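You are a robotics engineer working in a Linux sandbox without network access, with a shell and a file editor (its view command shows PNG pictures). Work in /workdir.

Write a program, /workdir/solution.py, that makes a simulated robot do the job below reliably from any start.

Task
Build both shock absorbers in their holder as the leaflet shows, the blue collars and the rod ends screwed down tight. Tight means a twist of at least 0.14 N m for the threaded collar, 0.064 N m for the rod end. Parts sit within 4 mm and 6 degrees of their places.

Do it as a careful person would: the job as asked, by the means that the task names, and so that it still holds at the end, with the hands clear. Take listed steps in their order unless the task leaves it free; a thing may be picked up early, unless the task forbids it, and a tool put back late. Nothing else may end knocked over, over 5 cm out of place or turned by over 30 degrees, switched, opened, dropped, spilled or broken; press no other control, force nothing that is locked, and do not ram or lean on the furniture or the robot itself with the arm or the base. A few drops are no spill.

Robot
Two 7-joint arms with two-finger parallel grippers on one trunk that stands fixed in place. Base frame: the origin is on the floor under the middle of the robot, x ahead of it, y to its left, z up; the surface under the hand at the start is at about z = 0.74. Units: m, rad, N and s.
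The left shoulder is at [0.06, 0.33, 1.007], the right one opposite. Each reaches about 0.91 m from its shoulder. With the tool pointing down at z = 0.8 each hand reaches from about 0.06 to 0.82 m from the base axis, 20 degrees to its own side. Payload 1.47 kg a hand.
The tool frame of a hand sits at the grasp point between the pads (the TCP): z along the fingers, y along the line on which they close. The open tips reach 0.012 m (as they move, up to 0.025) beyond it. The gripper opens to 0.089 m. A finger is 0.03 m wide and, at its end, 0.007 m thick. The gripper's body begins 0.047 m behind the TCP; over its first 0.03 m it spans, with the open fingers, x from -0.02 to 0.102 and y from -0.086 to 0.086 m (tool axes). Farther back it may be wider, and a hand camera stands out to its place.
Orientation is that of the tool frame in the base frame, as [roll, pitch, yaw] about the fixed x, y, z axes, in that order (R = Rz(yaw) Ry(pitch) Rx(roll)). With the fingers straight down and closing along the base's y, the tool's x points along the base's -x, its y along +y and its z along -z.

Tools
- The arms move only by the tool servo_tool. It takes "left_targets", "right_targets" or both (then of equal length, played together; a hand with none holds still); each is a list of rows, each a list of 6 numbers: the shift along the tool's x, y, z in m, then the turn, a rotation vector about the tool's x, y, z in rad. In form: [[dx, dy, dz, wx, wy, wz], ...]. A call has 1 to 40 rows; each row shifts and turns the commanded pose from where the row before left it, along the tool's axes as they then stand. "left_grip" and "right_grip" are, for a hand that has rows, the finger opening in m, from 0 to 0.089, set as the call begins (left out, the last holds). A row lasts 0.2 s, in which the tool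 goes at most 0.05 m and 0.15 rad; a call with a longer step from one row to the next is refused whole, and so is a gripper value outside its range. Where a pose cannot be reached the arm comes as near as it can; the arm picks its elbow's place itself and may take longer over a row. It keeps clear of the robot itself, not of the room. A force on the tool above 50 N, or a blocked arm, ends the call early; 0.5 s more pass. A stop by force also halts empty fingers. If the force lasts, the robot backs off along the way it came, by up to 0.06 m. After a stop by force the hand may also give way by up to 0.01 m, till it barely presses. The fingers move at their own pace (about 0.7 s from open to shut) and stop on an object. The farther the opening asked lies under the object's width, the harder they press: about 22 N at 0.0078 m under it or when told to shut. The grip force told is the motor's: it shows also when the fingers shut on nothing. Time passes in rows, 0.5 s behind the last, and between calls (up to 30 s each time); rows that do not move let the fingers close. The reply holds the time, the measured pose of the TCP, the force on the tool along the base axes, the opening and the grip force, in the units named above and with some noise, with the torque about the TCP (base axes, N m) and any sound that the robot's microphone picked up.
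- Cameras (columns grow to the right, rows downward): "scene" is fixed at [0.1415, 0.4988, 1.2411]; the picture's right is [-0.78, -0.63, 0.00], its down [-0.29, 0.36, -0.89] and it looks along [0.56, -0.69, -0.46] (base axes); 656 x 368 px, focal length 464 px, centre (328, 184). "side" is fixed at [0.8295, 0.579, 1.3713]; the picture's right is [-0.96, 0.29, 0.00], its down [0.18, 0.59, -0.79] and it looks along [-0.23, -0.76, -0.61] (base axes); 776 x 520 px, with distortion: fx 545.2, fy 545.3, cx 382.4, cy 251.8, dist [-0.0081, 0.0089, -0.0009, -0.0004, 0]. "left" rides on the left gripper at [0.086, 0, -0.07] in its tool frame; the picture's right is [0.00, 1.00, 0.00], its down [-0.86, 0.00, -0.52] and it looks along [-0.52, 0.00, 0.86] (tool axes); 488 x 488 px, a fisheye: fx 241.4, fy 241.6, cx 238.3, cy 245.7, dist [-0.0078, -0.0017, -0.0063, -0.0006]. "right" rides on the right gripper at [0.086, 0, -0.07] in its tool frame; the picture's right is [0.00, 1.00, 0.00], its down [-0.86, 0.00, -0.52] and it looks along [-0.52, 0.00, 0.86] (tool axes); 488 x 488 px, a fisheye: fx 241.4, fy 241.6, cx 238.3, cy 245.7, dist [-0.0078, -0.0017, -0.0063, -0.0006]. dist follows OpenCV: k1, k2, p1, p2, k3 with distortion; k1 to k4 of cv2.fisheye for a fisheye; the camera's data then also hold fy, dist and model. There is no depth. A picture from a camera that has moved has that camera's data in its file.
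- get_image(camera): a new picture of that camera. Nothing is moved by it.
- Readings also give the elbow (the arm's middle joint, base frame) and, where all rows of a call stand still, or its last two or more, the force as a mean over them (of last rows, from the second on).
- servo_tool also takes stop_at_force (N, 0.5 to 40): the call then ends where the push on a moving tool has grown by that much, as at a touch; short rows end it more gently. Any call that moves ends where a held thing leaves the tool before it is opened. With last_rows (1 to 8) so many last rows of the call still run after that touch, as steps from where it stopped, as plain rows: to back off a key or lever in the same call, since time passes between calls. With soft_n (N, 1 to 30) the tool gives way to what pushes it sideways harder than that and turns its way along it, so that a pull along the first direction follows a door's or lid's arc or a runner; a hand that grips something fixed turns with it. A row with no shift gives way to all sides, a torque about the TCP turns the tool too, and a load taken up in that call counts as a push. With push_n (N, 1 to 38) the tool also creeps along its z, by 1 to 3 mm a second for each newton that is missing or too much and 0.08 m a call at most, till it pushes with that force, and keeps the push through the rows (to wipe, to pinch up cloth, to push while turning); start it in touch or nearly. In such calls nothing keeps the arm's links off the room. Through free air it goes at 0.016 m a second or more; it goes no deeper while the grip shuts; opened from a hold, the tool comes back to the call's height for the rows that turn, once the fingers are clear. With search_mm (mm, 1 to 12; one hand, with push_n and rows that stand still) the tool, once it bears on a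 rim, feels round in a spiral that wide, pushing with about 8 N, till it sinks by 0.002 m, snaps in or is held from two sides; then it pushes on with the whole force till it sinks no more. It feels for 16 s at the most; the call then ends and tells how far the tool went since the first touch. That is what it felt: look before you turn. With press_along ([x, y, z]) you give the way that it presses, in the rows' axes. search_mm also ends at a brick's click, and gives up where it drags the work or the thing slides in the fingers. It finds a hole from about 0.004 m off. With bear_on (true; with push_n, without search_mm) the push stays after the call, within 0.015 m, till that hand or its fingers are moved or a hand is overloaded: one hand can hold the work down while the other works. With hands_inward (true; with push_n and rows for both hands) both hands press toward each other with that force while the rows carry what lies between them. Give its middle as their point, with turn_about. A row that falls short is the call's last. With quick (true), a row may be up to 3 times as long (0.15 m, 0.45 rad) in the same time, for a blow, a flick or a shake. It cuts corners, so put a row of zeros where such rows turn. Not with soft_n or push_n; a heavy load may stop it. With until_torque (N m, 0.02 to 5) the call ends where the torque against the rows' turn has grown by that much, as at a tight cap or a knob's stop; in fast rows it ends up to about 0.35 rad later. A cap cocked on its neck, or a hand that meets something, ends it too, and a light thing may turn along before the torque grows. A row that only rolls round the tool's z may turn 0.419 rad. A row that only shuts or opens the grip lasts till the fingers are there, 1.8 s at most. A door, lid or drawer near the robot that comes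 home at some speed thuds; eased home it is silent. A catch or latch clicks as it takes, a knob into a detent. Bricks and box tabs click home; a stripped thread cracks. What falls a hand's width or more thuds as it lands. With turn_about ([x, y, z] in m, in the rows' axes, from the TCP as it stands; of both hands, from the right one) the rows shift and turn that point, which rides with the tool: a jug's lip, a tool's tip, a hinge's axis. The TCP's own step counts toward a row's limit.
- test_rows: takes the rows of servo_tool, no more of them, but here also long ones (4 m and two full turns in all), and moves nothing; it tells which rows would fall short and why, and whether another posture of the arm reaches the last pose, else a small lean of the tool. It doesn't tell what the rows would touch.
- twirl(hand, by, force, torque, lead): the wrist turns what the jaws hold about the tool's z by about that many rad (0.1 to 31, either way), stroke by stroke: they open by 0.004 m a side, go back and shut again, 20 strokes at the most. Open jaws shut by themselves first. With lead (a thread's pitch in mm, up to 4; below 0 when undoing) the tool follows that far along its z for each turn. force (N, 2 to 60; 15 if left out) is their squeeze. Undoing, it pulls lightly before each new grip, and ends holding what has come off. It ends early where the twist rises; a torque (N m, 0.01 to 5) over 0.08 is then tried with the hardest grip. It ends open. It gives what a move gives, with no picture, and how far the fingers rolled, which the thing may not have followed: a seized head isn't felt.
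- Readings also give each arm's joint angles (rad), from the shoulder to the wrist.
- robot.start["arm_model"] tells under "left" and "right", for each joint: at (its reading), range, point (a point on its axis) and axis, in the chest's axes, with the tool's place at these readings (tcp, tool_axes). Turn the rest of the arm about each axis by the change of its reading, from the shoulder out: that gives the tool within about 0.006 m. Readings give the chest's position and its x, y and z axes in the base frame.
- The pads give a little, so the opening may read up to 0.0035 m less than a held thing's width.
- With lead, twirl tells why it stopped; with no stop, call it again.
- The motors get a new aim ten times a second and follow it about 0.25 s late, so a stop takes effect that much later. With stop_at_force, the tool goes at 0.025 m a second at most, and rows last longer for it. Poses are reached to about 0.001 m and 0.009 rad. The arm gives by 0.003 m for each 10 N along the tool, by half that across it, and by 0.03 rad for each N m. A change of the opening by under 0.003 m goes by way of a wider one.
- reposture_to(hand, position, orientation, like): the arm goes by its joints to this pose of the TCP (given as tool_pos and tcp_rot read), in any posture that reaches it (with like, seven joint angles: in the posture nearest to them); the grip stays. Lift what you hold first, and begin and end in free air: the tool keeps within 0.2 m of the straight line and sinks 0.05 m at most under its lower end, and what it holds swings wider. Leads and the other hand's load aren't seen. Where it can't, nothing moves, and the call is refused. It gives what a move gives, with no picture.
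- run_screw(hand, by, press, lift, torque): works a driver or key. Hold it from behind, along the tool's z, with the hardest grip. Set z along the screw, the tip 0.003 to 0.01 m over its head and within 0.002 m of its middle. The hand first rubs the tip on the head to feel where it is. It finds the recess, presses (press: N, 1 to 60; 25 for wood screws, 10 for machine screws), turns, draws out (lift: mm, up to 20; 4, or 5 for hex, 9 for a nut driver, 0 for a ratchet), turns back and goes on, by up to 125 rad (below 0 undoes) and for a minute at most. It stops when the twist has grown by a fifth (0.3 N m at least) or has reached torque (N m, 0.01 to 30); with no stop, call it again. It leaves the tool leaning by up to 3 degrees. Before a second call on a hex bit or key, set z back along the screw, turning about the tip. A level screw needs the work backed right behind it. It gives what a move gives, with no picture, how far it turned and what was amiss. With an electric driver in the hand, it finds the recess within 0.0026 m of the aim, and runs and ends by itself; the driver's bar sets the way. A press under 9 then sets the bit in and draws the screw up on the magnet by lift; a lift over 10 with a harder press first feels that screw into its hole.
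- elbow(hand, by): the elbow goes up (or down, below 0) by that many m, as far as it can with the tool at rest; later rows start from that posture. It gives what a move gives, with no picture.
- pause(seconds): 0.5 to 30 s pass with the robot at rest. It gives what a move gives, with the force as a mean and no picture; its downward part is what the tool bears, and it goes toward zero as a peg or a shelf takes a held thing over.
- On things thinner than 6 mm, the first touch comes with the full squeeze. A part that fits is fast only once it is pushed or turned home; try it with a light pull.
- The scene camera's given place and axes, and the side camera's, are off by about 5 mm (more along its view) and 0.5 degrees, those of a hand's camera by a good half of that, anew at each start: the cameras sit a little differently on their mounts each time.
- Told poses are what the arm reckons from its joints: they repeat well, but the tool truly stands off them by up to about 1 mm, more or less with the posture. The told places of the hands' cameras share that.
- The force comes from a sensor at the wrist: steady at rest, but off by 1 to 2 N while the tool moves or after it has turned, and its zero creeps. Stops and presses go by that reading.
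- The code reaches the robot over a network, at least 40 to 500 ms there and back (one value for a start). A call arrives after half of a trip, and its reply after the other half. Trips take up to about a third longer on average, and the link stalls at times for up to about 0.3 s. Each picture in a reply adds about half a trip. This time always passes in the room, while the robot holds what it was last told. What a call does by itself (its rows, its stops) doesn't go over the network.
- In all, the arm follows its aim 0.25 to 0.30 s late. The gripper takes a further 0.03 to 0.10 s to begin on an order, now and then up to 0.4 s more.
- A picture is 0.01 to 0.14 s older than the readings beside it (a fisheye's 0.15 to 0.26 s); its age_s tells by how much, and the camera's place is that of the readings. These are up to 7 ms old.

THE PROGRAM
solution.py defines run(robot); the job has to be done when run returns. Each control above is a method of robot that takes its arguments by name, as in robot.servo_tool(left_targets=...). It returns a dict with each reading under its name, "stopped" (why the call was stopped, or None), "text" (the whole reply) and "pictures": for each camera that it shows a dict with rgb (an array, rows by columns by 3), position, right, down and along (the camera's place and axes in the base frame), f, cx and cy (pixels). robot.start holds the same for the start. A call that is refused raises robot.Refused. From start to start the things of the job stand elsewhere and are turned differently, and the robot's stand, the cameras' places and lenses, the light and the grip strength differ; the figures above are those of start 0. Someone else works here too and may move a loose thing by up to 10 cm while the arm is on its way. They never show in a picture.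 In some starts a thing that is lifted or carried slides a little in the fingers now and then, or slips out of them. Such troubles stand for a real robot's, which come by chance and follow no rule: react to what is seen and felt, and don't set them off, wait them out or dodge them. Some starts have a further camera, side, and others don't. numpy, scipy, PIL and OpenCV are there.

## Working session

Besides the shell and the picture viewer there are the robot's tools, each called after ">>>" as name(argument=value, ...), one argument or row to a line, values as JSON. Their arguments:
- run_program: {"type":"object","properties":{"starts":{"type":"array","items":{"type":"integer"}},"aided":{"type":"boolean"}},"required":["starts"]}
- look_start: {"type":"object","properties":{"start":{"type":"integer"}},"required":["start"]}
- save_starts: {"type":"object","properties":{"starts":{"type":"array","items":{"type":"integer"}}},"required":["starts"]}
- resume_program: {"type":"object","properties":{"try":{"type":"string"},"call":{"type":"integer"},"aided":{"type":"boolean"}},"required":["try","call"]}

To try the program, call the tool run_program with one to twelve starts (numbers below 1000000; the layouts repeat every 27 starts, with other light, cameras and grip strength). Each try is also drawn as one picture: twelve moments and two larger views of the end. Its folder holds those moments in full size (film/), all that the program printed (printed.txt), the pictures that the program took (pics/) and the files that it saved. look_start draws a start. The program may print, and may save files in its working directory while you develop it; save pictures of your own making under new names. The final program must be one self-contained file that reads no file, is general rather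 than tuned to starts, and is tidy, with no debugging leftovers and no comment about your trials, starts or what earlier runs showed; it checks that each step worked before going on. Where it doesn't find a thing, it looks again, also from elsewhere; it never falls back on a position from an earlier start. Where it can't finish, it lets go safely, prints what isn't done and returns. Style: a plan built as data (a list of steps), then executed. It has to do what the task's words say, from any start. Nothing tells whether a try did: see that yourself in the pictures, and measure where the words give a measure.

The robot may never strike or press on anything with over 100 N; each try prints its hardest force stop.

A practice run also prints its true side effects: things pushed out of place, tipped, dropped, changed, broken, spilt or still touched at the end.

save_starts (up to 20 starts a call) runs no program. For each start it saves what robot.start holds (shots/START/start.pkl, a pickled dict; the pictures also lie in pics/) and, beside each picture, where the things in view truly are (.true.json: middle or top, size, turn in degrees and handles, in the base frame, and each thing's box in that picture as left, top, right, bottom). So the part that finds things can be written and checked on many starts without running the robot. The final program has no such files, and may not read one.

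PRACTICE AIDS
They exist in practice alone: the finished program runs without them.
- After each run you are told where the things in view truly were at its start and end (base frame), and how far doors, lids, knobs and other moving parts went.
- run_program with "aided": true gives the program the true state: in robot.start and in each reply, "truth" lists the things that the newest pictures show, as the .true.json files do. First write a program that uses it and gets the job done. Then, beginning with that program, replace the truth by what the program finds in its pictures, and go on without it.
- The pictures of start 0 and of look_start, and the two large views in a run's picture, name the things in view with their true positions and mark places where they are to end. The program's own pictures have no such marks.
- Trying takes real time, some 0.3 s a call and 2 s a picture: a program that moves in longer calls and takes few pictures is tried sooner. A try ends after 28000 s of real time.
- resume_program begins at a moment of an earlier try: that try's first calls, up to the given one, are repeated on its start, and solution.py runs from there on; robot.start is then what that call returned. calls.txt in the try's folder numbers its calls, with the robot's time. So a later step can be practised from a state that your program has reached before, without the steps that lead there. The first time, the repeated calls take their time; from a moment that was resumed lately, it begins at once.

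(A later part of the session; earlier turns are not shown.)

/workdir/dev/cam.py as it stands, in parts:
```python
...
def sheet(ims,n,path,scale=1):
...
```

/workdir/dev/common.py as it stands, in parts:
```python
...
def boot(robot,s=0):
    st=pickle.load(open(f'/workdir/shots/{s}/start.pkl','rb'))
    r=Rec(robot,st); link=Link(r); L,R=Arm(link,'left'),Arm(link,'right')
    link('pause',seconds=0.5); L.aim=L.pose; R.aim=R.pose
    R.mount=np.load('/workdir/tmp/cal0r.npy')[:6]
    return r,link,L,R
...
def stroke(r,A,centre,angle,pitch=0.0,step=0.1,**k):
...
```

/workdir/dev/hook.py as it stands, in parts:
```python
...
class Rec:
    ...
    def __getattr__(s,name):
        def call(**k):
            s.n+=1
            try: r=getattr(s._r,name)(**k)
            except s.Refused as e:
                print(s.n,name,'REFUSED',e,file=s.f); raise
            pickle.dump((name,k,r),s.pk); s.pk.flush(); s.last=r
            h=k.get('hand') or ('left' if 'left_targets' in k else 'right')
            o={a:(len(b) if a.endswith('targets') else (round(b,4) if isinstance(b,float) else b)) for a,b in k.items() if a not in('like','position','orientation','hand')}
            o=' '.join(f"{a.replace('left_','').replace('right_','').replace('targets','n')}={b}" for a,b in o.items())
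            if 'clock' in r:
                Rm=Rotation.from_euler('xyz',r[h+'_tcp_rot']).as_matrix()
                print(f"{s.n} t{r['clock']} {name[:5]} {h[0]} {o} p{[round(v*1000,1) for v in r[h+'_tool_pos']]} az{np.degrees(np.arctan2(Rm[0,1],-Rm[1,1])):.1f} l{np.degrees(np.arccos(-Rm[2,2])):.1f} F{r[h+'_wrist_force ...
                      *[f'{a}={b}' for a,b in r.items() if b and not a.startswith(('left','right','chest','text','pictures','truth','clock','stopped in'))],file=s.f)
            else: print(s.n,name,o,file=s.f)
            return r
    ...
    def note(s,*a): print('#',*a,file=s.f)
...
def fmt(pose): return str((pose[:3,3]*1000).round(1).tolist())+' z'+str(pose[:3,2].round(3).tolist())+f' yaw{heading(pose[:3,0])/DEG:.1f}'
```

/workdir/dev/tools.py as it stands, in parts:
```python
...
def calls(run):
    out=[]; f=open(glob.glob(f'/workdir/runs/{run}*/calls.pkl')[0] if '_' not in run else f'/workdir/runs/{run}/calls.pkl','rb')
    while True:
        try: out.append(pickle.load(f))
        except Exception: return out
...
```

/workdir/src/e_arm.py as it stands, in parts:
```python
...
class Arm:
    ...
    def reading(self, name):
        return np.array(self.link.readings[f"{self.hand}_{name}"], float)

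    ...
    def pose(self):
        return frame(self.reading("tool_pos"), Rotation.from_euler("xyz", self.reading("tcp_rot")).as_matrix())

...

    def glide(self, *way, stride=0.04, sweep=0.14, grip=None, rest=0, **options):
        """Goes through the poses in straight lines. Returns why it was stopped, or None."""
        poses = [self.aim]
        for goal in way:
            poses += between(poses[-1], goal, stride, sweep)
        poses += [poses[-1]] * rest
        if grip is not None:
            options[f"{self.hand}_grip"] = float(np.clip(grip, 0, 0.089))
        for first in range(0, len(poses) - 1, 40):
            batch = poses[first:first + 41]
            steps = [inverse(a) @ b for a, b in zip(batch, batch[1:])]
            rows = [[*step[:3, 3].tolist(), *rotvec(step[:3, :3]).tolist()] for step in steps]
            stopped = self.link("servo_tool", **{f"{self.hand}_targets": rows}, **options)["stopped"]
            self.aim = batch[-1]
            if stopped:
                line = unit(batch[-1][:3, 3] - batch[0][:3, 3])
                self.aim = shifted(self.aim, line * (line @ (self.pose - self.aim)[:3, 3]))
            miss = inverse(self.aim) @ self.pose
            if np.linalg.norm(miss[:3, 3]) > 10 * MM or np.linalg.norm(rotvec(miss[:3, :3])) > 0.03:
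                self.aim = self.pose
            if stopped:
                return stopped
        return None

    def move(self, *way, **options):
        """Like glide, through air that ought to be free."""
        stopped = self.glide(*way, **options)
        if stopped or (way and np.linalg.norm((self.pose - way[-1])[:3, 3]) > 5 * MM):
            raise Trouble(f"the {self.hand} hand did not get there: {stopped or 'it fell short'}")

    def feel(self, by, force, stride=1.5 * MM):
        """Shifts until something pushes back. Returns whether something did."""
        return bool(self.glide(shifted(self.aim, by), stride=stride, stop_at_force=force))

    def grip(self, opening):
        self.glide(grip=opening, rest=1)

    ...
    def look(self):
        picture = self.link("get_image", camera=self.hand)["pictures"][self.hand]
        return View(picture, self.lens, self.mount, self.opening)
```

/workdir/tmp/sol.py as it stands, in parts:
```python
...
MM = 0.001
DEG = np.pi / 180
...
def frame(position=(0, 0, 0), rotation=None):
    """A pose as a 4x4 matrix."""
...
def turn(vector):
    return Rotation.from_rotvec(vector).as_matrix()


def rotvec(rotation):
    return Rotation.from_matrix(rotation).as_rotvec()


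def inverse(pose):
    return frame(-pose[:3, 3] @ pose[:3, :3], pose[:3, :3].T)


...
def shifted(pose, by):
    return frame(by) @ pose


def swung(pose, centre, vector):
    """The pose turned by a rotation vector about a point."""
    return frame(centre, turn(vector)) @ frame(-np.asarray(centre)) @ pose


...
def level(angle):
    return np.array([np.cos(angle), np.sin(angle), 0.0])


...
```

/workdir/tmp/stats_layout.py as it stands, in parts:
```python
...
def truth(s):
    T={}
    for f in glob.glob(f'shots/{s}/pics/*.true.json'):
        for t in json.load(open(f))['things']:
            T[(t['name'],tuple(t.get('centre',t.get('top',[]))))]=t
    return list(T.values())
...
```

```bash
cd /workdir && ./show - 4 110
```

```text
1 t68.1 pause r seconds=0.5 p[645.8,-163.1,928.4] az20.3 l38.2 F[-0.2,0.0,-0.1] T[0.02,-0.03,-0.02] w44.6/0.1
2 get_image camera=right
# shock [681.2, -152.1, 745.0] z[0.0, 0.0, 1.0] yaw0.0 0.75
3 t70.4 servo l n=4 grip=0.089 p[500.0,219.5,949.7] az-49.8 l70.1 F[0.9,0.1,-0.3] T[-0.05,0.0,-0.1] w88.9/0.1
4 t73.1 servo r n=9 grip=0.0535 p[547.1,-56.3,789.7] az29.9 l40.0 F[-0.4,0.4,0.1] T[-0.07,-0.02,-0.07] w54.0/0.1
5 get_image camera=right
# seen [552.4, -52.3, 740.0] z[0.0, 0.0, 1.0] yaw0.0 0.041666666666666664
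# MOVED [0.532, 0.006, 0.745]
6 t76.7 servo r n=10 grip=0.0535 p[527.8,3.5,789.8] az30.0 l40.2 F[0.0,-0.1,0.2] T[-0.01,0.02,-0.01] w54.0/0.1
7 get_image camera=right
# seen [530.5, 10.8, 740.0] z[0.0, 0.0, 1.0] yaw0.0 0.7395833333333334
# MOVED [0.53, 0.011, 0.744]
8 t79.9 servo r n=9 grip=0.0535 p[525.9,8.1,789.6] az29.9 l40.2 F[-0.2,0.1,0.0] T[-0.01,-0.02,-0.03] w54.0/0.0
9 get_image camera=right
# seen [530.8, 10.7, 740.0] z[0.0, 0.0, 1.0] yaw0.0 0.75
10 t81.5 servo r n=1 p[527.0,7.8,775.7] az30.0 l40.2 F[-0.1,0.0,0.0] T[0.01,-0.01,-0.01] w54.0/0.0
11 t83.2 servo r n=4 stop_at_force=4 p[526.4,7.6,769.5] az29.9 l40.1 F[-0.1,-0.1,0.0] T[0.01,-0.02,0.01] w54.0/0.1
12 t85.0 servo r n=1 grip=0.0 p[526.4,7.6,769.6] az29.9 l40.1 F[-0.1,-0.2,0.0] T[-0.01,-0.01,0.01] w34.9/22.4
13 t86.7 servo r n=4 p[525.3,7.9,919.4] az30.0 l40.1 F[-0.1,0.0,-0.4] T[0.0,-0.04,-0.01] w34.9/21.8
14 get_image camera=right
# TRUE threaded collar [0.53, 0.01, 0.894] -110.0 0 [0.89, 0.899]
# TRUE threaded collar [0.622, -0.147, 0.744] 53.0 0 [0.74, 0.749]
# in hand [531.2, 11.8, 890.3] z[-0.0, 0.002, 1.0] yaw-0.1 [530.6, 10.4, 890.3] z[-0.007, -0.002, 1.0] yaw-0.1 0.6666666666666666
15 t89.4 servo r n=6 p[678.1,-154.6,920.1] az50.1 l39.7 F[-0.3,0.5,0.2] T[-0.09,-0.01,-0.06] w34.9/21.8
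16 t91.9 servo l n=8 p[620.4,-19.9,829.4] az-60.1 l70.0 F[1.1,0.3,-0.2] T[-0.05,0.02,-0.15] w88.9/0.1
17 get_image camera=right
18 t93.9 servo r n=3 p[678.3,-154.2,866.4] az49.8 l39.7 F[0.1,0.1,0.2] T[-0.04,0.01,-0.02] w34.9/21.3
19 get_image camera=right
20 get_image camera=left
# TRUE threaded collar [0.681, -0.151, 0.841] -90.0 1 [0.836, 0.846]
# TRUE threaded collar [0.622, -0.147, 0.744] 53.0 0 [0.74, 0.749]
21 t97.8 servo r n=36 stop_at_force=3 p[678.6,-154.7,852.3] az49.8 l39.7 F[-0.3,0.1,0.0] T[0.0,0.0,0.01] w34.9/22.2 STOP row 10: the force on the tool changed by as much as was asked
22 t99.1 servo r n=2 p[678.7,-154.7,852.5] az49.8 l39.7 F[-0.2,0.2,-0.1] T[0.0,0.0,0.01] w34.9/22.2
# [681.6, -152.1, 822.9] z[-0.005, 0.003, 1.0] yaw19.9
23 get_image camera=right
24 get_image camera=left
# TRUE shock body [0.68, -0.152, 0.812] 90.0 0 [0.745, 0.879]
# TRUE shock body [0.683, -0.274, 0.762] -94.0 90 [0.748, 0.776]
# TRUE threaded collar [0.682, -0.151, 0.828] -90.0 1 [0.823, 0.833]
# TRUE threaded collar [0.622, -0.147, 0.744] 53.0 0 [0.74, 0.749]
```

View /workdir/tmp/a.png

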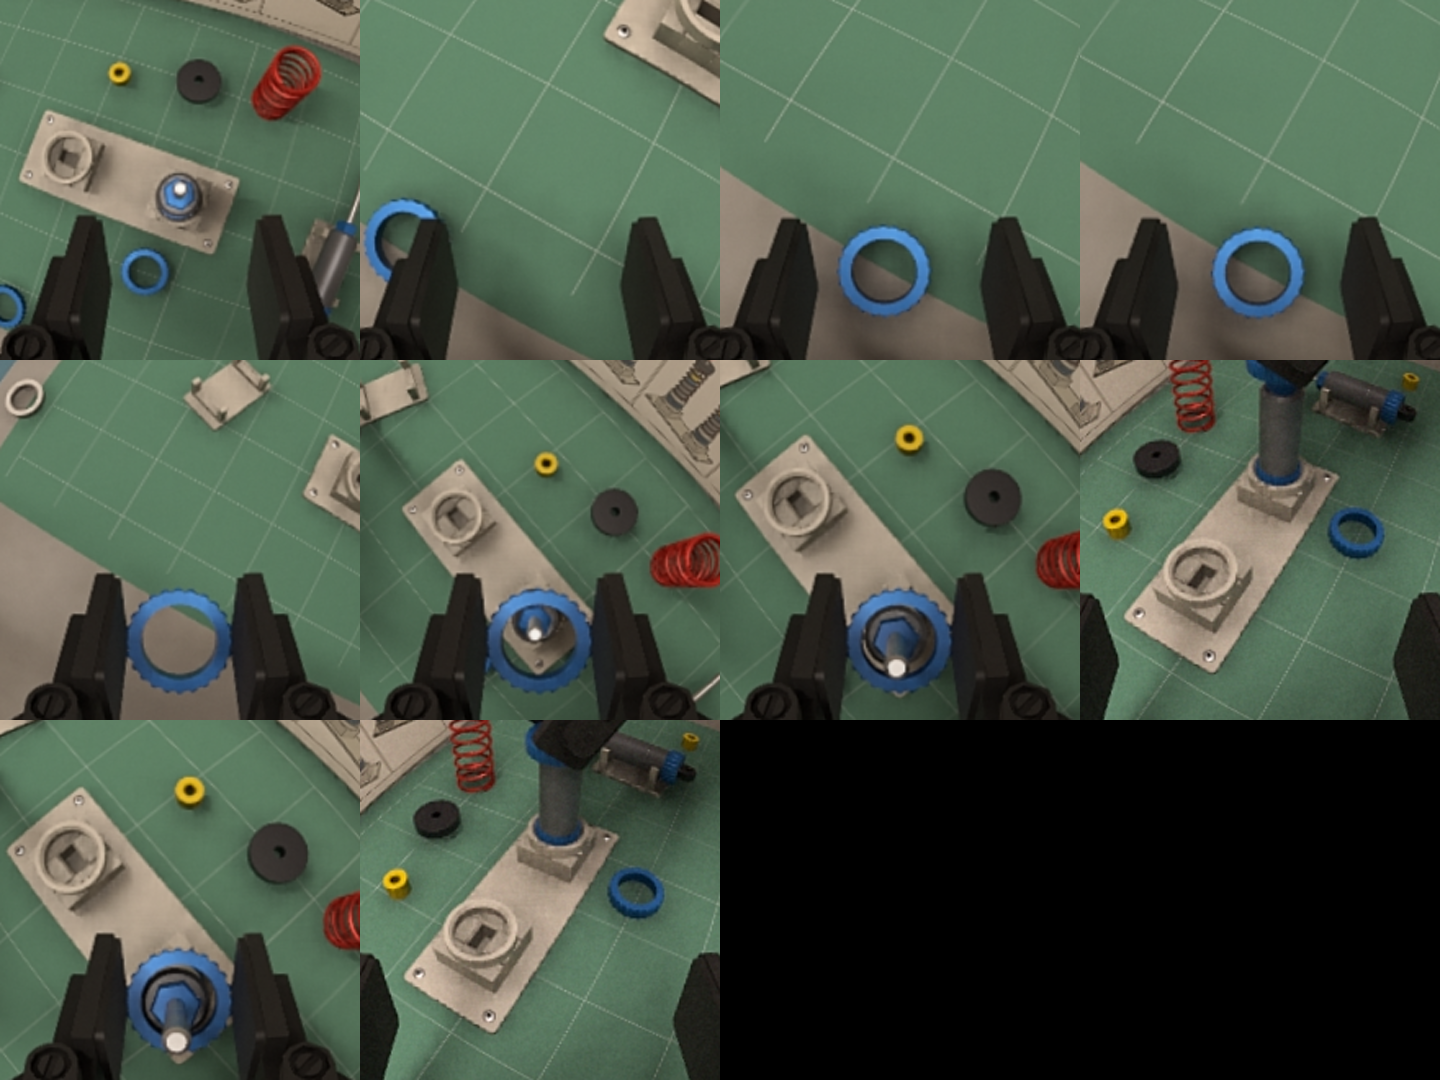

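```bash
cd /workdir && cat > dev/e7.py <<'EOF'
def run(robot):
    r,link,L,R=boot(robot)
    held=inverse(R.pose)@frame([0.6816,-0.1521,0.8229])
    R.feel(-0.06*Z,10,0.002); R.glide(rest=2); r.note(fmt(R.pose@held)); L.look(); r.truth('collar')
    R.feel(-0.06*Z,10,0.002); R.glide(rest=2); r.note(fmt(R.pose@held)); R.look(); L.look(); r.truth('collar')
EOF
./mk dev/e7.py; tail -1 runs/011_start0/calls.txt
```

```text
63 100.0 s get_image
```

>>> resume_program(
  try="011_start0",
  call=63,
  aided=true,
)

```text
start 0: the program ran to its end; ended at 111 s after 8 calls; force stops 0; side effects: coilover collar is still touched; picture: runs/012_start0/film.png
truly, at the start (base frame, m): shock body middle [0.711, 0.054, 0.762], turned -110.0 degrees; preload spacer middle [0.613, 0.204, 0.744], turned 114.0 degrees; bump stop middle [0.754, -0.077, 0.746], turned -107.0 degrees; coil spring middle [0.776, -0.194, 0.777], turned 152.0 degrees; spring cup middle [0.768, -0.136, 0.746], turned -163.0 degrees; shock body middle [0.683, -0.274, 0.762], turned -94.0 degrees; preload spacer middle [0.712, -0.393, 0.744], turned 88.0 degrees; bump stop middle [0.636, -0.356, 0.746], turned 178.0 degrees; coil spring middle [0.507, -0.209, 0.777], turned 133.0 degrees; spring cup middle [0.708, -0.482, 0.746], turned 76.0 degrees; threaded collar middle [0.552, -0.054, 0.744], turned -106.0 degrees; rod end middle [0.717, 0.226, 0.756], turned -29.0 degrees; threaded collar middle [0.622, -0.147, 0.744], turned 53.0 degrees; rod end middle [0.532, -0.267, 0.756], turned 53.0 degrees; shock rest middle [0.669, -0.273, 0.752], turned -94.0 degrees; shock rest middle [0.698, 0.059, 0.752], turned -110.0 degrees
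truly, at the end (base frame, m): shock body middle [0.681, -0.153, 0.812], turned 88.0 degrees; preload spacer middle [0.613, 0.204, 0.744], turned 114.0 degrees; bump stop middle [0.754, -0.077, 0.746], turned -107.0 degrees; coil spring middle [0.776, -0.194, 0.777], turned 152.0 degrees; spring cup middle [0.768, -0.136, 0.746], turned -163.0 degrees; shock body middle [0.683, -0.274, 0.762], turned -94.0 degrees; preload spacer middle [0.712, -0.393, 0.744], turned 88.0 degrees; bump stop middle [0.636, -0.356, 0.746], turned 178.0 degrees; coil spring middle [0.507, -0.209, 0.777], turned 133.0 degrees; spring cup middle [0.708, -0.482, 0.746], turned 76.0 degrees; threaded collar middle [0.682, -0.152, 0.823], turned -96.0 degrees; rod end middle [0.717, 0.226, 0.756], turned -29.0 degrees; threaded collar middle [0.622, -0.147, 0.744], turned 53.0 degrees; rod end middle [0.532, -0.267, 0.756], turned 53.0 degrees; shock rest middle [0.698, 0.059, 0.752], turned -110.0 degrees; shock rest middle [0.669, -0.273, 0.752], turned -94.0 degrees
```

```bash
cd /workdir && ./show - 4 110
```

```text
1 t101.5 pause r seconds=0.5 p[678.8,-154.7,852.5] az49.8 l39.7 F[-0.1,0.1,0.0] T[0.01,0.01,0.02] w34.9/21.7
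2 t104.2 servo r n=31 stop_at_force=10 p[679.2,-153.8,845.8] az50.0 l40.0 F[0.2,0.4,0.8] T[0.01,0.02,0.0] w34.6/21.6 STOP row 9: the force on the tool changed by as much as was asked
3 t105.5 servo r n=2 p[678.9,-154.9,846.2] az50.0 l39.7 F[-0.1,0.4,0.5] T[0.01,-0.01,-0.02] w34.6/21.7
# [681.5, -152.2, 816.6] z[0.005, -0.004, 1.0] yaw0.2
4 get_image camera=left
# TRUE threaded collar [0.682, -0.152, 0.823] -93.0 21 [0.81, 0.835]
# TRUE threaded collar [0.622, -0.147, 0.744] 53.0 0 [0.74, 0.749]
5 t108.1 servo r n=31 stop_at_force=10 p[679.2,-153.8,844.3] az50.0 l39.7 F[0.0,0.5,0.6] T[0.03,-0.04,0.01] w33.8/21.6 STOP row 6: the force on the tool changed by as much as was asked
6 t109.4 servo r n=2 p[679.3,-155.1,844.8] az50.0 l39.8 F[0.3,1.1,0.6] T[0.09,-0.05,0.01] w33.8/21.9
# [682.0, -152.3, 815.2] z[0.004, -0.006, 1.0] yaw0.2
7 get_image camera=right
8 get_image camera=left
# TRUE threaded collar [0.682, -0.152, 0.823] -96.0 22 [0.81, 0.835]
# TRUE threaded collar [0.622, -0.147, 0.744] 53.0 0 [0.74, 0.749]
```

View /workdir/tmp/a.png

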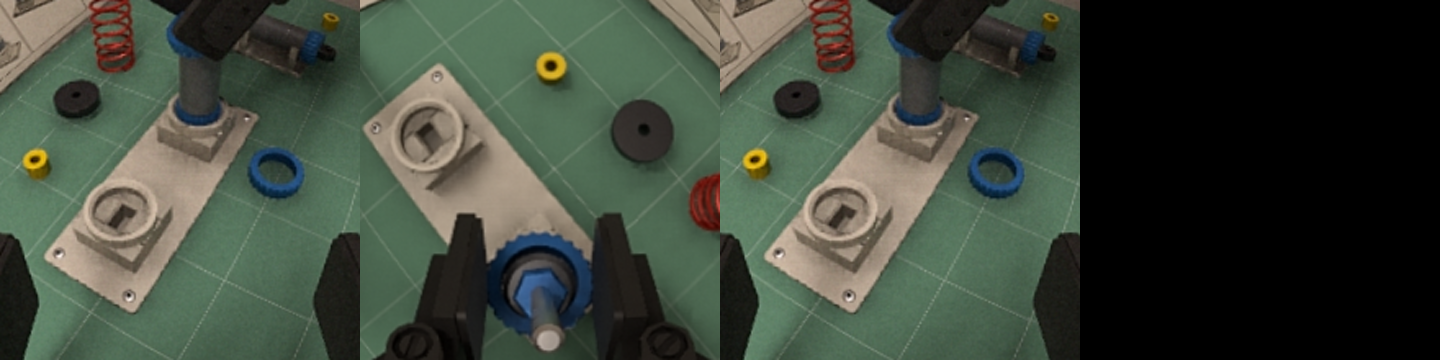

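```bash
cd /workdir && cat > dev/e7.py <<'EOF'
def run(robot):
    r,link,L,R=boot(robot)
    held=inverse(R.pose)@frame([0.6816,-0.1521,0.8229]); base=shifted(R.aim,[-0.0012,-0.0004,0.007])
    out=open('scan.txt','w',buffering=1)
    for ax in (level(50*DEG),level(140*DEG)):
      for d in np.arange(-3,3.1,0.5):
        R.move(shifted(R.aim,(base[2,3]-R.aim[2,3])*Z),shifted(base,d*MM*ax+0.004*Z),shifted(base,d*MM*ax),stride=0.005)
        p0=(R.pose@held)[:3,3]
        hit=R.feel(-0.016*Z,3,0.001)
        print(d,hit,(p0*1000).round(1),((R.pose@held)[:3,3]*1000).round(1),R.force,R.reading('wrist_torque'),R.opening,file=out)
      R.look(); r.truth('collar','body')
EOF
./mk dev/e7.py
```

```text
(no output)
```

>>> resume_program(
  try="011_start0",
  call=63,
  aided=true,
)

```text
start 0: the program crashed; ended at 171 s after 24 calls; force stops 0; side effects: coilover collar is still touched; picture: runs/013_start0/film.png
truly, at the start (base frame, m): shock body middle [0.711, 0.054, 0.762], turned -110.0 degrees; preload spacer middle [0.613, 0.204, 0.744], turned 114.0 degrees; bump stop middle [0.754, -0.077, 0.746], turned -107.0 degrees; coil spring middle [0.776, -0.194, 0.777], turned 152.0 degrees; spring cup middle [0.768, -0.136, 0.746], turned -163.0 degrees; shock body middle [0.683, -0.274, 0.762], turned -94.0 degrees; preload spacer middle [0.712, -0.393, 0.744], turned 88.0 degrees; bump stop middle [0.636, -0.356, 0.746], turned 178.0 degrees; coil spring middle [0.507, -0.209, 0.777], turned 133.0 degrees; spring cup middle [0.708, -0.482, 0.746], turned 76.0 degrees; threaded collar middle [0.552, -0.054, 0.744], turned -106.0 degrees; rod end middle [0.717, 0.226, 0.756], turned -29.0 degrees; threaded collar middle [0.622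, -0.147, 0.744], turned 53.0 degrees; rod end middle [0.532, -0.267, 0.756], turned 53.0 degrees; shock rest middle [0.669, -0.273, 0.752], turned -94.0 degrees; shock rest middle [0.698, 0.059, 0.752], turned -110.0 degrees
truly, at the end (base frame, m): shock body middle [0.68, -0.152, 0.812], turned 89.0 degrees; preload spacer middle [0.613, 0.204, 0.744], turned 114.0 degrees; bump stop middle [0.754, -0.077, 0.746], turned -107.0 degrees; coil spring middle [0.776, -0.194, 0.777], turned 152.0 degrees; spring cup middle [0.768, -0.136, 0.746], turned -163.0 degrees; shock body middle [0.683, -0.274, 0.762], turned -94.0 degrees; preload spacer middle [0.712, -0.393, 0.744], turned 88.0 degrees; bump stop middle [0.636, -0.356, 0.746], turned 178.0 degrees; coil spring middle [0.507, -0.209, 0.777], turned 133.0 degrees; spring cup middle [0.708, -0.482, 0.746], turned 76.0 degrees; threaded collar middle [0.68, -0.152, 0.839], turned -90.0 degrees; rod end middle [0.717, 0.226, 0.756], turned -29.0 degrees; threaded collar middle [0.622, -0.147, 0.744], turned 53.0 degrees; rod end middle [0.532, -0.267, 0.756], turned 53.0 degrees; shock rest middle [0.698, 0.059, 0.752], turned -110.0 degrees; shock rest middle [0.669, -0.273, 0.752], turned -94.0 degrees
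Traceback (most recent call last):
  File "solution.py", line 585, in run
    R.move(shifted(R.aim,(base[2,3]-R.aim[2,3])*Z),shifted(base,d*MM*ax+0.004*Z),shifted(base,d*MM*ax),stride=0.005)
    ~~~~~~^^^^^^^^^^^^^^^^^^^^^^^^^^^^^^^^^^^^^^^^^^^^^^^^^^^^^^^^^^^^^^^^^^^^^^^^^^^^^^^^^^^^^^^^^^^^^^^^^^^^^^^^^^
  File "solution.py", line 484, in move
    raise Trouble(f"the {self.hand} hand did not get there: {stopped or 'it fell short'}")
<run_path>.Trouble: the right hand did not get there: it fell short
```

```bash
cd /workdir && R=$(ls runs | tail -1); cat runs/$R/scan.txt; grep TRUE runs/$R/calls.log
```

```text
-3.0 True [ 678.5 -155.2  829.6] [ 678.5 -155.1  824.8] [-0.2 -0.1  0.7] [ 0.   -0.02  0.  ] 0.0349
-2.5 False [ 678.7 -155.3  829.8] [ 678.3 -155.1  813.7] [0.  0.  0.1] [ 0.02 -0.01  0.  ] 0.0349
-2.0 False [ 678.6 -155.2  829.8] [ 678.4 -154.6  815. ] [0.2 0.1 0.2] [-0.01  0.01  0.  ] 0.0349
-1.5 False [ 678.8 -154.9  831. ] [ 678.8 -154.1  815.2] [ 0.1  0.2 -0.1] [-0.01  0.    0.01] 0.0349
-1.0 True [ 679.6 -154.5  831.5] [ 679.  -153.9  821.7] [-0.1  0.3 -0.3] [ 0.02 -0.04 -0.01] 0.0349
-0.5 False [ 679.6 -154.   830.5] [ 678.9 -154.   814.5] [0.2 0.1 0.1] [-0.01  0.    0.  ] 0.0349
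0.0 False [ 679.3 -154.   831. ] [ 679.  -153.9  815.5] [0.  0.2 0.1] [0. 0. 0.] 0.0349
0.5 False [ 679.2 -154.   831.5] [ 679.2 -153.4  815.7] [0. 0. 0.] [0.01 0.   0.01] 0.0349
1.0 False [ 679.5 -153.4  832. ] [ 679.2 -153.4  815.8] [ 0.3  0.2 -0.2] [0.01 0.01 0.01] 0.0349
1.5 False [ 679.4 -153.4  832.4] [ 679.5 -153.4  816.4] [-0.1  0.  -0.2] [ 0.02 -0.01  0.01] 0.0349
2.0 False [ 679.5 -153.1  833.2] [ 679.8 -153.4  816.4] [0.  0.3 0. ] [-0.04  0.   -0.02] 0.0349
```

```bash
cd /workdir && ./show - 4 110 | head -30; cat > tmp/t.py <<'EOF'
from tools import *
C=calls('008')
P=[list(r['pictures'].values())[0]['rgb'] for n,k,r in C if n=='get_image']
C=calls('011')
Q=[list(r['pictures'].values())[0]['rgb'] for n,k,r in C if n=='get_image']
g=lambda i:np.uint8(255*(i/255)**0.6)
ims=[cv2.resize(g(P[1][110:270,160:320]),(720,720),interpolation=cv2.INTER_CUBIC),cv2.resize(g(Q[6][270:360,195:285]),(720,720),interpolation=cv2.INTER_CUBIC)]
sheet(ims,2,'tmp/a.png')
EOF
./py tmp/t.py
```

```text
1 t101.5 pause r seconds=0.5 p[678.6,-154.7,852.6] az49.8 l39.7 F[-0.3,0.3,0.0] T[-0.01,0.0,0.0] w34.9/22.2
2 t103.4 servo r n=5 p[675.5,-157.8,859.3] az49.8 l39.7 F[0.1,-0.1,-0.2] T[0.01,0.0,0.01] w34.9/21.8
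3 t106.1 servo r n=17 stop_at_force=3 p[675.5,-157.7,854.5] az49.8 l39.7 F[-0.2,-0.1,0.7] T[0.0,-0.02,0.0] w34.9/21.8 STOP row 9: the force on the tool changed by as much as was asked
4 t107.8 servo r n=4 p[675.7,-157.9,859.5] az49.8 l39.7 F[0.1,0.0,-0.3] T[0.02,-0.01,0.0] w34.9/22.1
5 t112.1 servo r n=17 stop_at_force=3 p[675.3,-157.7,843.4] az49.8 l39.7 F[0.0,0.0,0.1] T[0.02,-0.01,0.0] w34.9/21.5
6 t114.2 servo r n=6 p[675.6,-157.8,859.5] az49.8 l39.7 F[-0.1,-0.1,0.1] T[-0.01,-0.01,0.0] w34.9/21.9
7 t118.5 servo r n=17 stop_at_force=3 p[675.4,-157.2,844.7] az49.8 l39.7 F[0.2,0.1,0.2] T[-0.01,0.01,0.0] w34.9/21.8
8 t120.6 servo r n=6 p[675.8,-157.5,860.7] az49.8 l39.7 F[-0.1,-0.2,-0.1] T[0.02,-0.01,0.02] w34.9/22.0
9 t124.9 servo r n=17 stop_at_force=3 p[675.8,-156.7,844.9] az49.8 l39.7 F[0.1,0.2,-0.1] T[-0.01,0.0,0.01] w34.9/21.4
10 t127.0 servo r n=6 p[676.6,-157.1,861.2] az49.8 l39.7 F[0.1,-0.2,-0.4] T[0.04,-0.01,0.02] w34.9/22.0
11 t130.6 servo r n=17 stop_at_force=3 p[676.0,-156.5,851.4] az49.8 l39.6 F[-0.1,0.3,-0.3] T[0.02,-0.04,-0.01] w34.9/21.6 STOP row 14: the force on the tool changed by as much as was asked
12 t132.3 servo r n=4 p[676.6,-156.6,860.2] az49.8 l39.7 F[0.0,0.1,-0.2] T[0.0,-0.01,0.0] w34.9/21.9
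13 t136.6 servo r n=17 stop_at_force=3 p[675.9,-156.6,844.2] az49.8 l39.7 F[0.2,0.1,0.1] T[-0.01,0.0,0.0] w34.9/22.2
14 t138.7 servo r n=6 p[676.3,-156.6,860.7] az49.9 l39.7 F[0.2,0.0,-0.1] T[0.0,0.01,0.0] w34.9/22.1
15 t143.0 servo r n=17 stop_at_force=3 p[676.0,-156.5,845.2] az49.9 l39.7 F[0.0,0.2,0.1] T[0.0,0.0,0.0] w34.9/21.9
16 t145.1 servo r n=6 p[676.2,-156.6,861.2] az49.8 l39.7 F[0.0,0.2,-0.1] T[-0.02,0.0,-0.01] w34.9/22.2
17 t149.4 servo r n=17 stop_at_force=3 p[676.2,-156.0,845.4] az49.8 l39.7 F[0.0,0.0,0.0] T[0.01,0.0,0.01] w34.9/22.1
18 t151.5 servo r n=6 p[676.5,-156.0,861.7] az49.9 l39.7 F[0.2,0.2,0.1] T[-0.04,0.03,0.01] w34.9/21.9
19 t155.8 servo r n=17 stop_at_force=3 p[676.2,-156.0,845.5] az49.8 l39.7 F[0.3,0.2,-0.2] T[0.01,0.01,0.01] w34.9/21.8
20 t157.9 servo r n=6 p[676.4,-156.0,862.1] az49.8 l39.7 F[0.0,0.0,-0.1] T[-0.01,0.01,-0.01] w34.9/21.7
21 t162.2 servo r n=17 stop_at_force=3 p[676.5,-156.0,846.1] az49.8 l39.7 F[-0.1,0.0,-0.2] T[0.02,-0.01,0.01] w34.9/21.9
22 t164.3 servo r n=6 p[676.5,-155.7,862.9] az49.8 l39.7 F[0.1,0.0,-0.2] T[0.02,0.01,0.02] w34.9/21.7
23 t168.6 servo r n=17 stop_at_force=3 p[676.8,-156.0,846.1] az49.8 l39.7 F[0.0,0.3,0.0] T[-0.04,0.0,-0.02] w34.9/21.4
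24 t170.8 servo r n=6 p[676.6,-155.8,863.2] az49.8 l39.7 F[0.0,0.1,0.0] T[-0.01,0.0,0.0] w34.9/22.1
```

View /workdir/tmp/a.png

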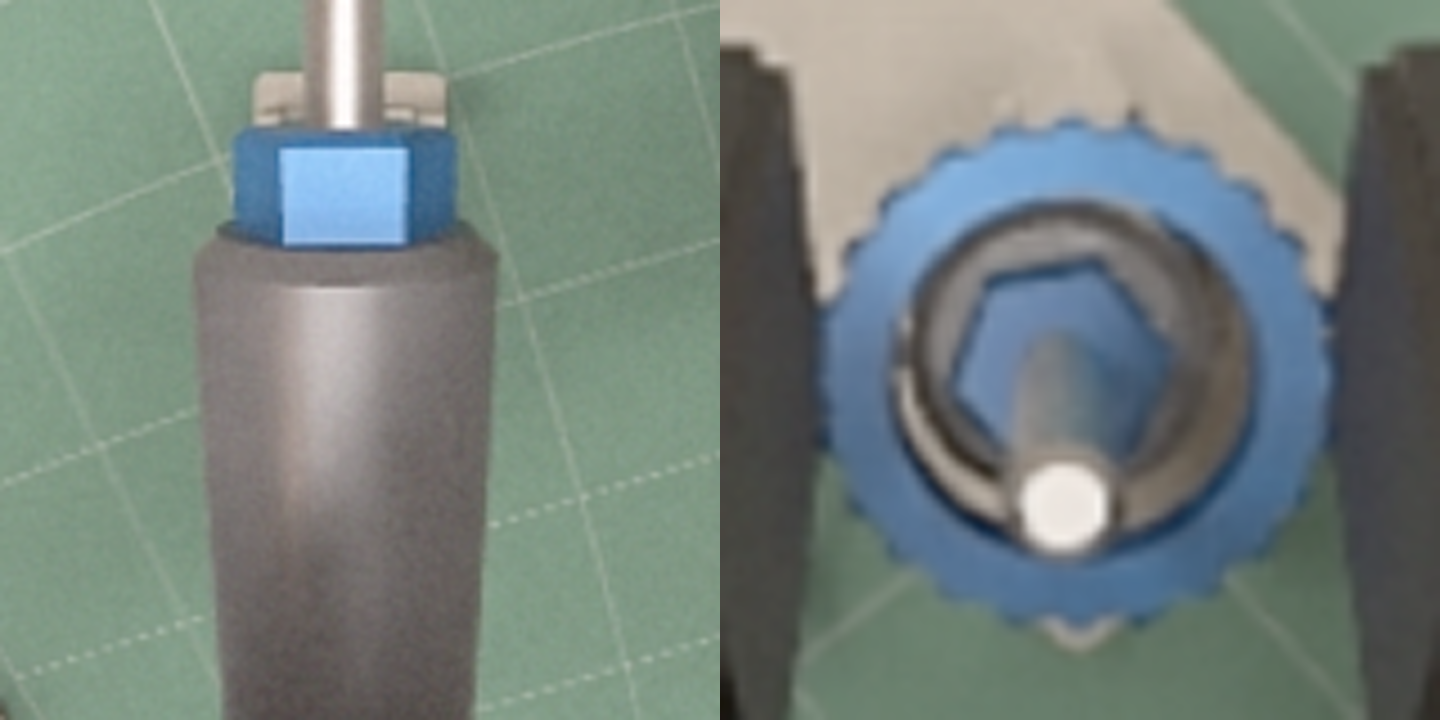

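```bash
cd /workdir
python3 - <<'EOF'
s=open('/workdir/src/e_arm.py').read()
s=s.replace("""            steps = [inverse(a) @ b for a, b in zip(batch, batch[1:])]
            rows = [[*step[:3, 3].tolist(), *rotvec(step[:3, :3]).tolist()] for step in steps]
            stopped = self.link("servo_tool", **{f"{self.hand}_targets": rows}, **options)["stopped"]
            self.aim = batch[-1]
""","""            rows = [self.row_to(pose) for pose in batch[1:]]
            stopped = self.link("servo_tool", **{f"{self.hand}_targets": rows}, **options)["stopped"]
""").replace("""    def glide(self""","""    def row_to(self, pose):
        \"\"\"Advances the aim to the pose by one row, rounded as the robot rounds it.\"\"\"
        step = inverse(self.aim) @ pose
        row = np.r_[step[:3, 3], rotvec(step[:3, :3])].round(4)
        self.aim = self.aim @ frame(row[:3], turn(row[3:]))
        return row.tolist()

    def glide(self""")
open('/workdir/src/e_arm.py','w').write(s)
EOF
cat > dev/e7.py <<'EOF'
def run(robot):
    r,link,L,R=boot(robot)
    held=inverse(R.pose)@frame([0.6816,-0.1521,0.8229])
    R.move(shifted(R.aim,0.007*Z),shifted(R.aim,[-0.0022,0,0.007]))
    R.feel(-0.016*Z,3,0.001);r.note(fmt(R.pose@held),fmt(R.aim@held))
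    R.feel(-0.06*Z,4,0.002); R.glide(rest=2); r.note(fmt(R.pose@held)); L.look(); r.truth('collar','body')
    R.feel(-0.03*Z,4,0.001); R.glide(rest=2); r.note(fmt(R.pose@held)); R.look(); L.look(); r.truth('collar','body')
    c=(R.pose@held)[:3,3]
    stroke(r,R,c,90*DEG,pitch=0.001,until_torque=0.2); R.glide(rest=2); r.note(fmt(R.pose@held)); R.look(); L.look(); r.truth('collar','body')
EOF
./mk dev/e7.py
```

```text
(no output)
```

>>> resume_program(
  try="011_start0",
  call=63,
  aided=true,
)

```text
start 0: the program ran to its end; ended at 125 s after 14 calls; force stops 0; side effects: coilover collar is still touched; picture: runs/014_start0/film.png
truly, at the start (base frame, m): shock body middle [0.711, 0.054, 0.762], turned -110.0 degrees; preload spacer middle [0.613, 0.204, 0.744], turned 114.0 degrees; bump stop middle [0.754, -0.077, 0.746], turned -107.0 degrees; coil spring middle [0.776, -0.194, 0.777], turned 152.0 degrees; spring cup middle [0.768, -0.136, 0.746], turned -163.0 degrees; shock body middle [0.683, -0.274, 0.762], turned -94.0 degrees; preload spacer middle [0.712, -0.393, 0.744], turned 88.0 degrees; bump stop middle [0.636, -0.356, 0.746], turned 178.0 degrees; coil spring middle [0.507, -0.209, 0.777], turned 133.0 degrees; spring cup middle [0.708, -0.482, 0.746], turned 76.0 degrees; threaded collar middle [0.552, -0.054, 0.744], turned -106.0 degrees; rod end middle [0.717, 0.226, 0.756], turned -29.0 degrees; threaded collar middle [0.622, -0.147, 0.744], turned 53.0 degrees; rod end middle [0.532, -0.267, 0.756], turned 53.0 degrees; shock rest middle [0.669, -0.273, 0.752], turned -94.0 degrees; shock rest middle [0.698, 0.059, 0.752], turned -110.0 degrees
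truly, at the end (base frame, m): shock body middle [0.68, -0.152, 0.812], turned 85.0 degrees; preload spacer middle [0.613, 0.204, 0.744], turned 114.0 degrees; bump stop middle [0.754, -0.077, 0.746], turned -107.0 degrees; coil spring middle [0.776, -0.194, 0.777], turned 152.0 degrees; spring cup middle [0.768, -0.136, 0.746], turned -163.0 degrees; shock body middle [0.683, -0.274, 0.762], turned -94.0 degrees; preload spacer middle [0.712, -0.393, 0.744], turned 88.0 degrees; bump stop middle [0.636, -0.356, 0.746], turned 178.0 degrees; coil spring middle [0.507, -0.209, 0.777], turned 133.0 degrees; spring cup middle [0.708, -0.482, 0.746], turned 76.0 degrees; threaded collar middle [0.68, -0.152, 0.78], turned -180.0 degrees; rod end middle [0.717, 0.226, 0.756], turned -29.0 degrees; threaded collar middle [0.622, -0.147, 0.744], turned 53.0 degrees; rod end middle [0.532, -0.267, 0.756], turned 53.0 degrees; shock rest middle [0.669, -0.273, 0.752], turned -94.0 degrees; shock rest middle [0.698, 0.059, 0.752], turned -110.0 degrees
```

```bash
cd /workdir && ./show - 5 110
```

```text
1 t101.5 pause r seconds=0.5 p[678.6,-154.7,852.6] az49.8 l39.7 F[-0.3,0.3,0.0] T[-0.01,0.0,0.0] w34.9/22.2
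2 t102.8 servo r n=2 p[676.5,-155.4,859.5] az49.8 l39.7 F[0.1,0.2,-0.1] T[-0.02,0.03,0.02] w34.9/21.8
3 t107.1 servo r n=17 stop_at_force=3 p[676.1,-154.6,843.2] az49.8 l39.7 F[0.2,-0.1,0.0] T[-0.03,0.02,0.0] w34.9/21.8
# [679.1, -152.0, 813.5] z[0.0, -0.0, 1.0] yaw-0.0 [679.5, -152.1, 813.9] z[0.0, -0.0, 1.0] yaw-0.0
4 t112.3 servo r n=31 stop_at_force=4 p[676.7,-154.9,805.2] az49.8 l39.7 F[0.2,-0.2,0.1] T[0.04,0.0,0.01] w34.9/22.1 STOP row 22: the force on the tool changed by as much as was asked
5 t113.6 servo r n=2 p[676.7,-154.9,805.2] az49.8 l39.7 F[0.0,-0.1,-0.1] T[0.03,-0.02,0.0] w34.9/22.1
# [679.7, -152.3, 775.5] z[0.0, -0.0, 1.0] yaw-0.0
6 get_image camera=left
# TRUE shock body [0.68, -0.151, 0.812] 90.0 1 [0.745, 0.879]
# TRUE shock body [0.683, -0.274, 0.762] -94.0 90 [0.748, 0.776]
# TRUE threaded collar [0.68, -0.151, 0.78] -90.0 1 [0.776, 0.785]
# TRUE threaded collar [0.622, -0.147, 0.744] 53.0 0 [0.74, 0.749]
7 t116.0 servo r n=31 stop_at_force=4 p[676.8,-154.9,805.2] az49.8 l39.7 F[0.0,0.2,0.6] T[-0.02,0.0,-0.03] w34.9/21.6 STOP row 5: the force on the tool changed by as much as was asked
8 t117.3 servo r n=2 p[676.8,-154.9,805.2] az49.8 l39.7 F[0.1,0.0,0.3] T[-0.01,0.02,-0.01] w34.9/22.2
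# [679.8, -152.3, 775.5] z[0.0, -0.0, 1.0] yaw-0.0
9 get_image camera=right
10 get_image camera=left
# TRUE shock body [0.68, -0.151, 0.812] 90.0 1 [0.745, 0.879]
# TRUE shock body [0.683, -0.274, 0.762] -94.0 90 [0.748, 0.776]
# TRUE threaded collar [0.68, -0.151, 0.78] -90.0 1 [0.776, 0.785]
# TRUE threaded collar [0.622, -0.147, 0.744] 53.0 0 [0.74, 0.749]
11 t122.8 servo r n=16 turn_about=[-0.015926286951646995,0.000718634914721572,0.025388844985013814] until_torque=0.2 p[677.1,-149.0,805.4] az-40.0 l39.5 F[-1.1,0.9,-0.2] T[0.04,0.02,0.02] w34.9/21.7
12 t124.1 servo r n=2 p[677.1,-149.1,805.4] az-39.9 l39.5 F[-1.6,1.2,-0.7] T[0.04,0.05,0.01] w34.9/21.7
# [679.6, -152.0, 775.7] z[0.004, -0.001, 1.0] yaw-89.7
13 get_image camera=right
14 get_image camera=left
# TRUE shock body [0.68, -0.152, 0.812] 85.0 0 [0.745, 0.879]
# TRUE shock body [0.683, -0.274, 0.762] -94.0 90 [0.748, 0.776]
# TRUE threaded collar [0.68, -0.152, 0.78] -180.0 0 [0.775, 0.785]
# TRUE threaded collar [0.622, -0.147, 0.744] 53.0 0 [0.74, 0.749]
```

View /workdir/tmp/a.png

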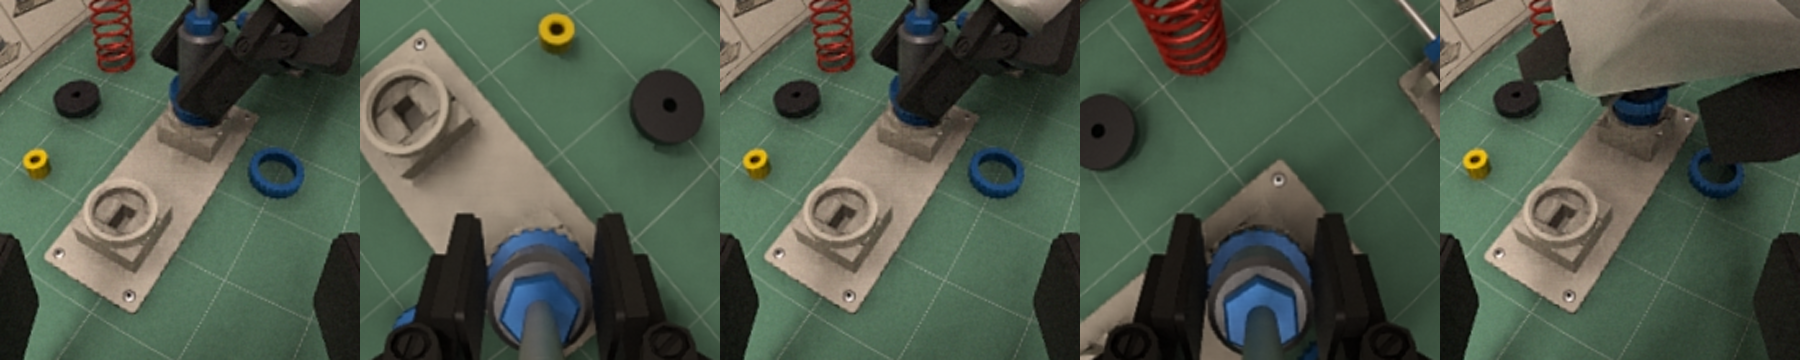

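```bash
cd /workdir && sed -i "s/not in('like','position','orientation','hand')/not in('like','position','orientation','hand','turn_about','press_along')/" dev/hook.py && cat > dev/e7.py <<'EOF'
def run(robot):
    r,link,L,R=boot(robot)
    L.move(shifted(L.aim,[-0.05,0.15,0.1]))
    c=np.array([0.6796,-0.1520,0.7757])
    for i in range(16):
        R.grip(0.042); R.move(*[swung(R.aim,c,k*7.5*DEG*Z) for k in range(1,13)]); R.grip(0)
        rp=stroke(r,R,c,90*DEG,pitch=0.0015,until_torque=0.2)
        if i%2 or rp['stopped']: R.look(); r.truth('collar')
        if rp['stopped']: break
    link('pause',seconds=1); r.note(rp['text'])
EOF
./mk dev/e7.py; tail -1 runs/014_start0/calls.txt
```

```text
77 125.0 s get_image
```

>>> resume_program(
  try="014_start0",
  call=77,
  aided=true,
)

```text
start 0: the program ran to its end; ended at 173 s after 21 calls; force stops 0; side effects: coilover collar is still touched; picture: runs/015_start0/film.png
truly, at the start (base frame, m): shock body middle [0.711, 0.054, 0.762], turned -110.0 degrees; preload spacer middle [0.613, 0.204, 0.744], turned 114.0 degrees; bump stop middle [0.754, -0.077, 0.746], turned -107.0 degrees; coil spring middle [0.776, -0.194, 0.777], turned 152.0 degrees; spring cup middle [0.768, -0.136, 0.746], turned -163.0 degrees; shock body middle [0.683, -0.274, 0.762], turned -94.0 degrees; preload spacer middle [0.712, -0.393, 0.744], turned 88.0 degrees; bump stop middle [0.636, -0.356, 0.746], turned 178.0 degrees; coil spring middle [0.507, -0.209, 0.777], turned 133.0 degrees; spring cup middle [0.708, -0.482, 0.746], turned 76.0 degrees; threaded collar middle [0.552, -0.054, 0.744], turned -106.0 degrees; rod end middle [0.717, 0.226, 0.756], turned -29.0 degrees; threaded collar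 middle [0.622, -0.147, 0.744], turned 53.0 degrees; rod end middle [0.532, -0.267, 0.756], turned 53.0 degrees; shock rest middle [0.669, -0.273, 0.752], turned -94.0 degrees; shock rest middle [0.698, 0.059, 0.752], turned -110.0 degrees
truly, at the end (base frame, m): shock body middle [0.68, -0.152, 0.812], turned 87.0 degrees; preload spacer middle [0.613, 0.204, 0.744], turned 114.0 degrees; bump stop middle [0.754, -0.077, 0.746], turned -107.0 degrees; coil spring middle [0.776, -0.194, 0.777], turned 152.0 degrees; spring cup middle [0.768, -0.136, 0.746], turned -163.0 degrees; shock body middle [0.683, -0.274, 0.762], turned -94.0 degrees; preload spacer middle [0.712, -0.393, 0.744], turned 88.0 degrees; bump stop middle [0.636, -0.356, 0.746], turned 178.0 degrees; coil spring middle [0.507, -0.209, 0.777], turned 133.0 degrees; spring cup middle [0.708, -0.482, 0.746], turned 76.0 degrees; threaded collar middle [0.68, -0.152, 0.779], turned -130.0 degrees; rod end middle [0.717, 0.226, 0.756], turned -29.0 degrees; threaded collar middle [0.622, -0.147, 0.744], turned 53.0 degrees; rod end middle [0.532, -0.267, 0.756], turned 53.0 degrees; shock rest middle [0.669, -0.273, 0.752], turned -94.0 degrees; shock rest middle [0.698, 0.059, 0.752], turned -110.0 degrees
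```

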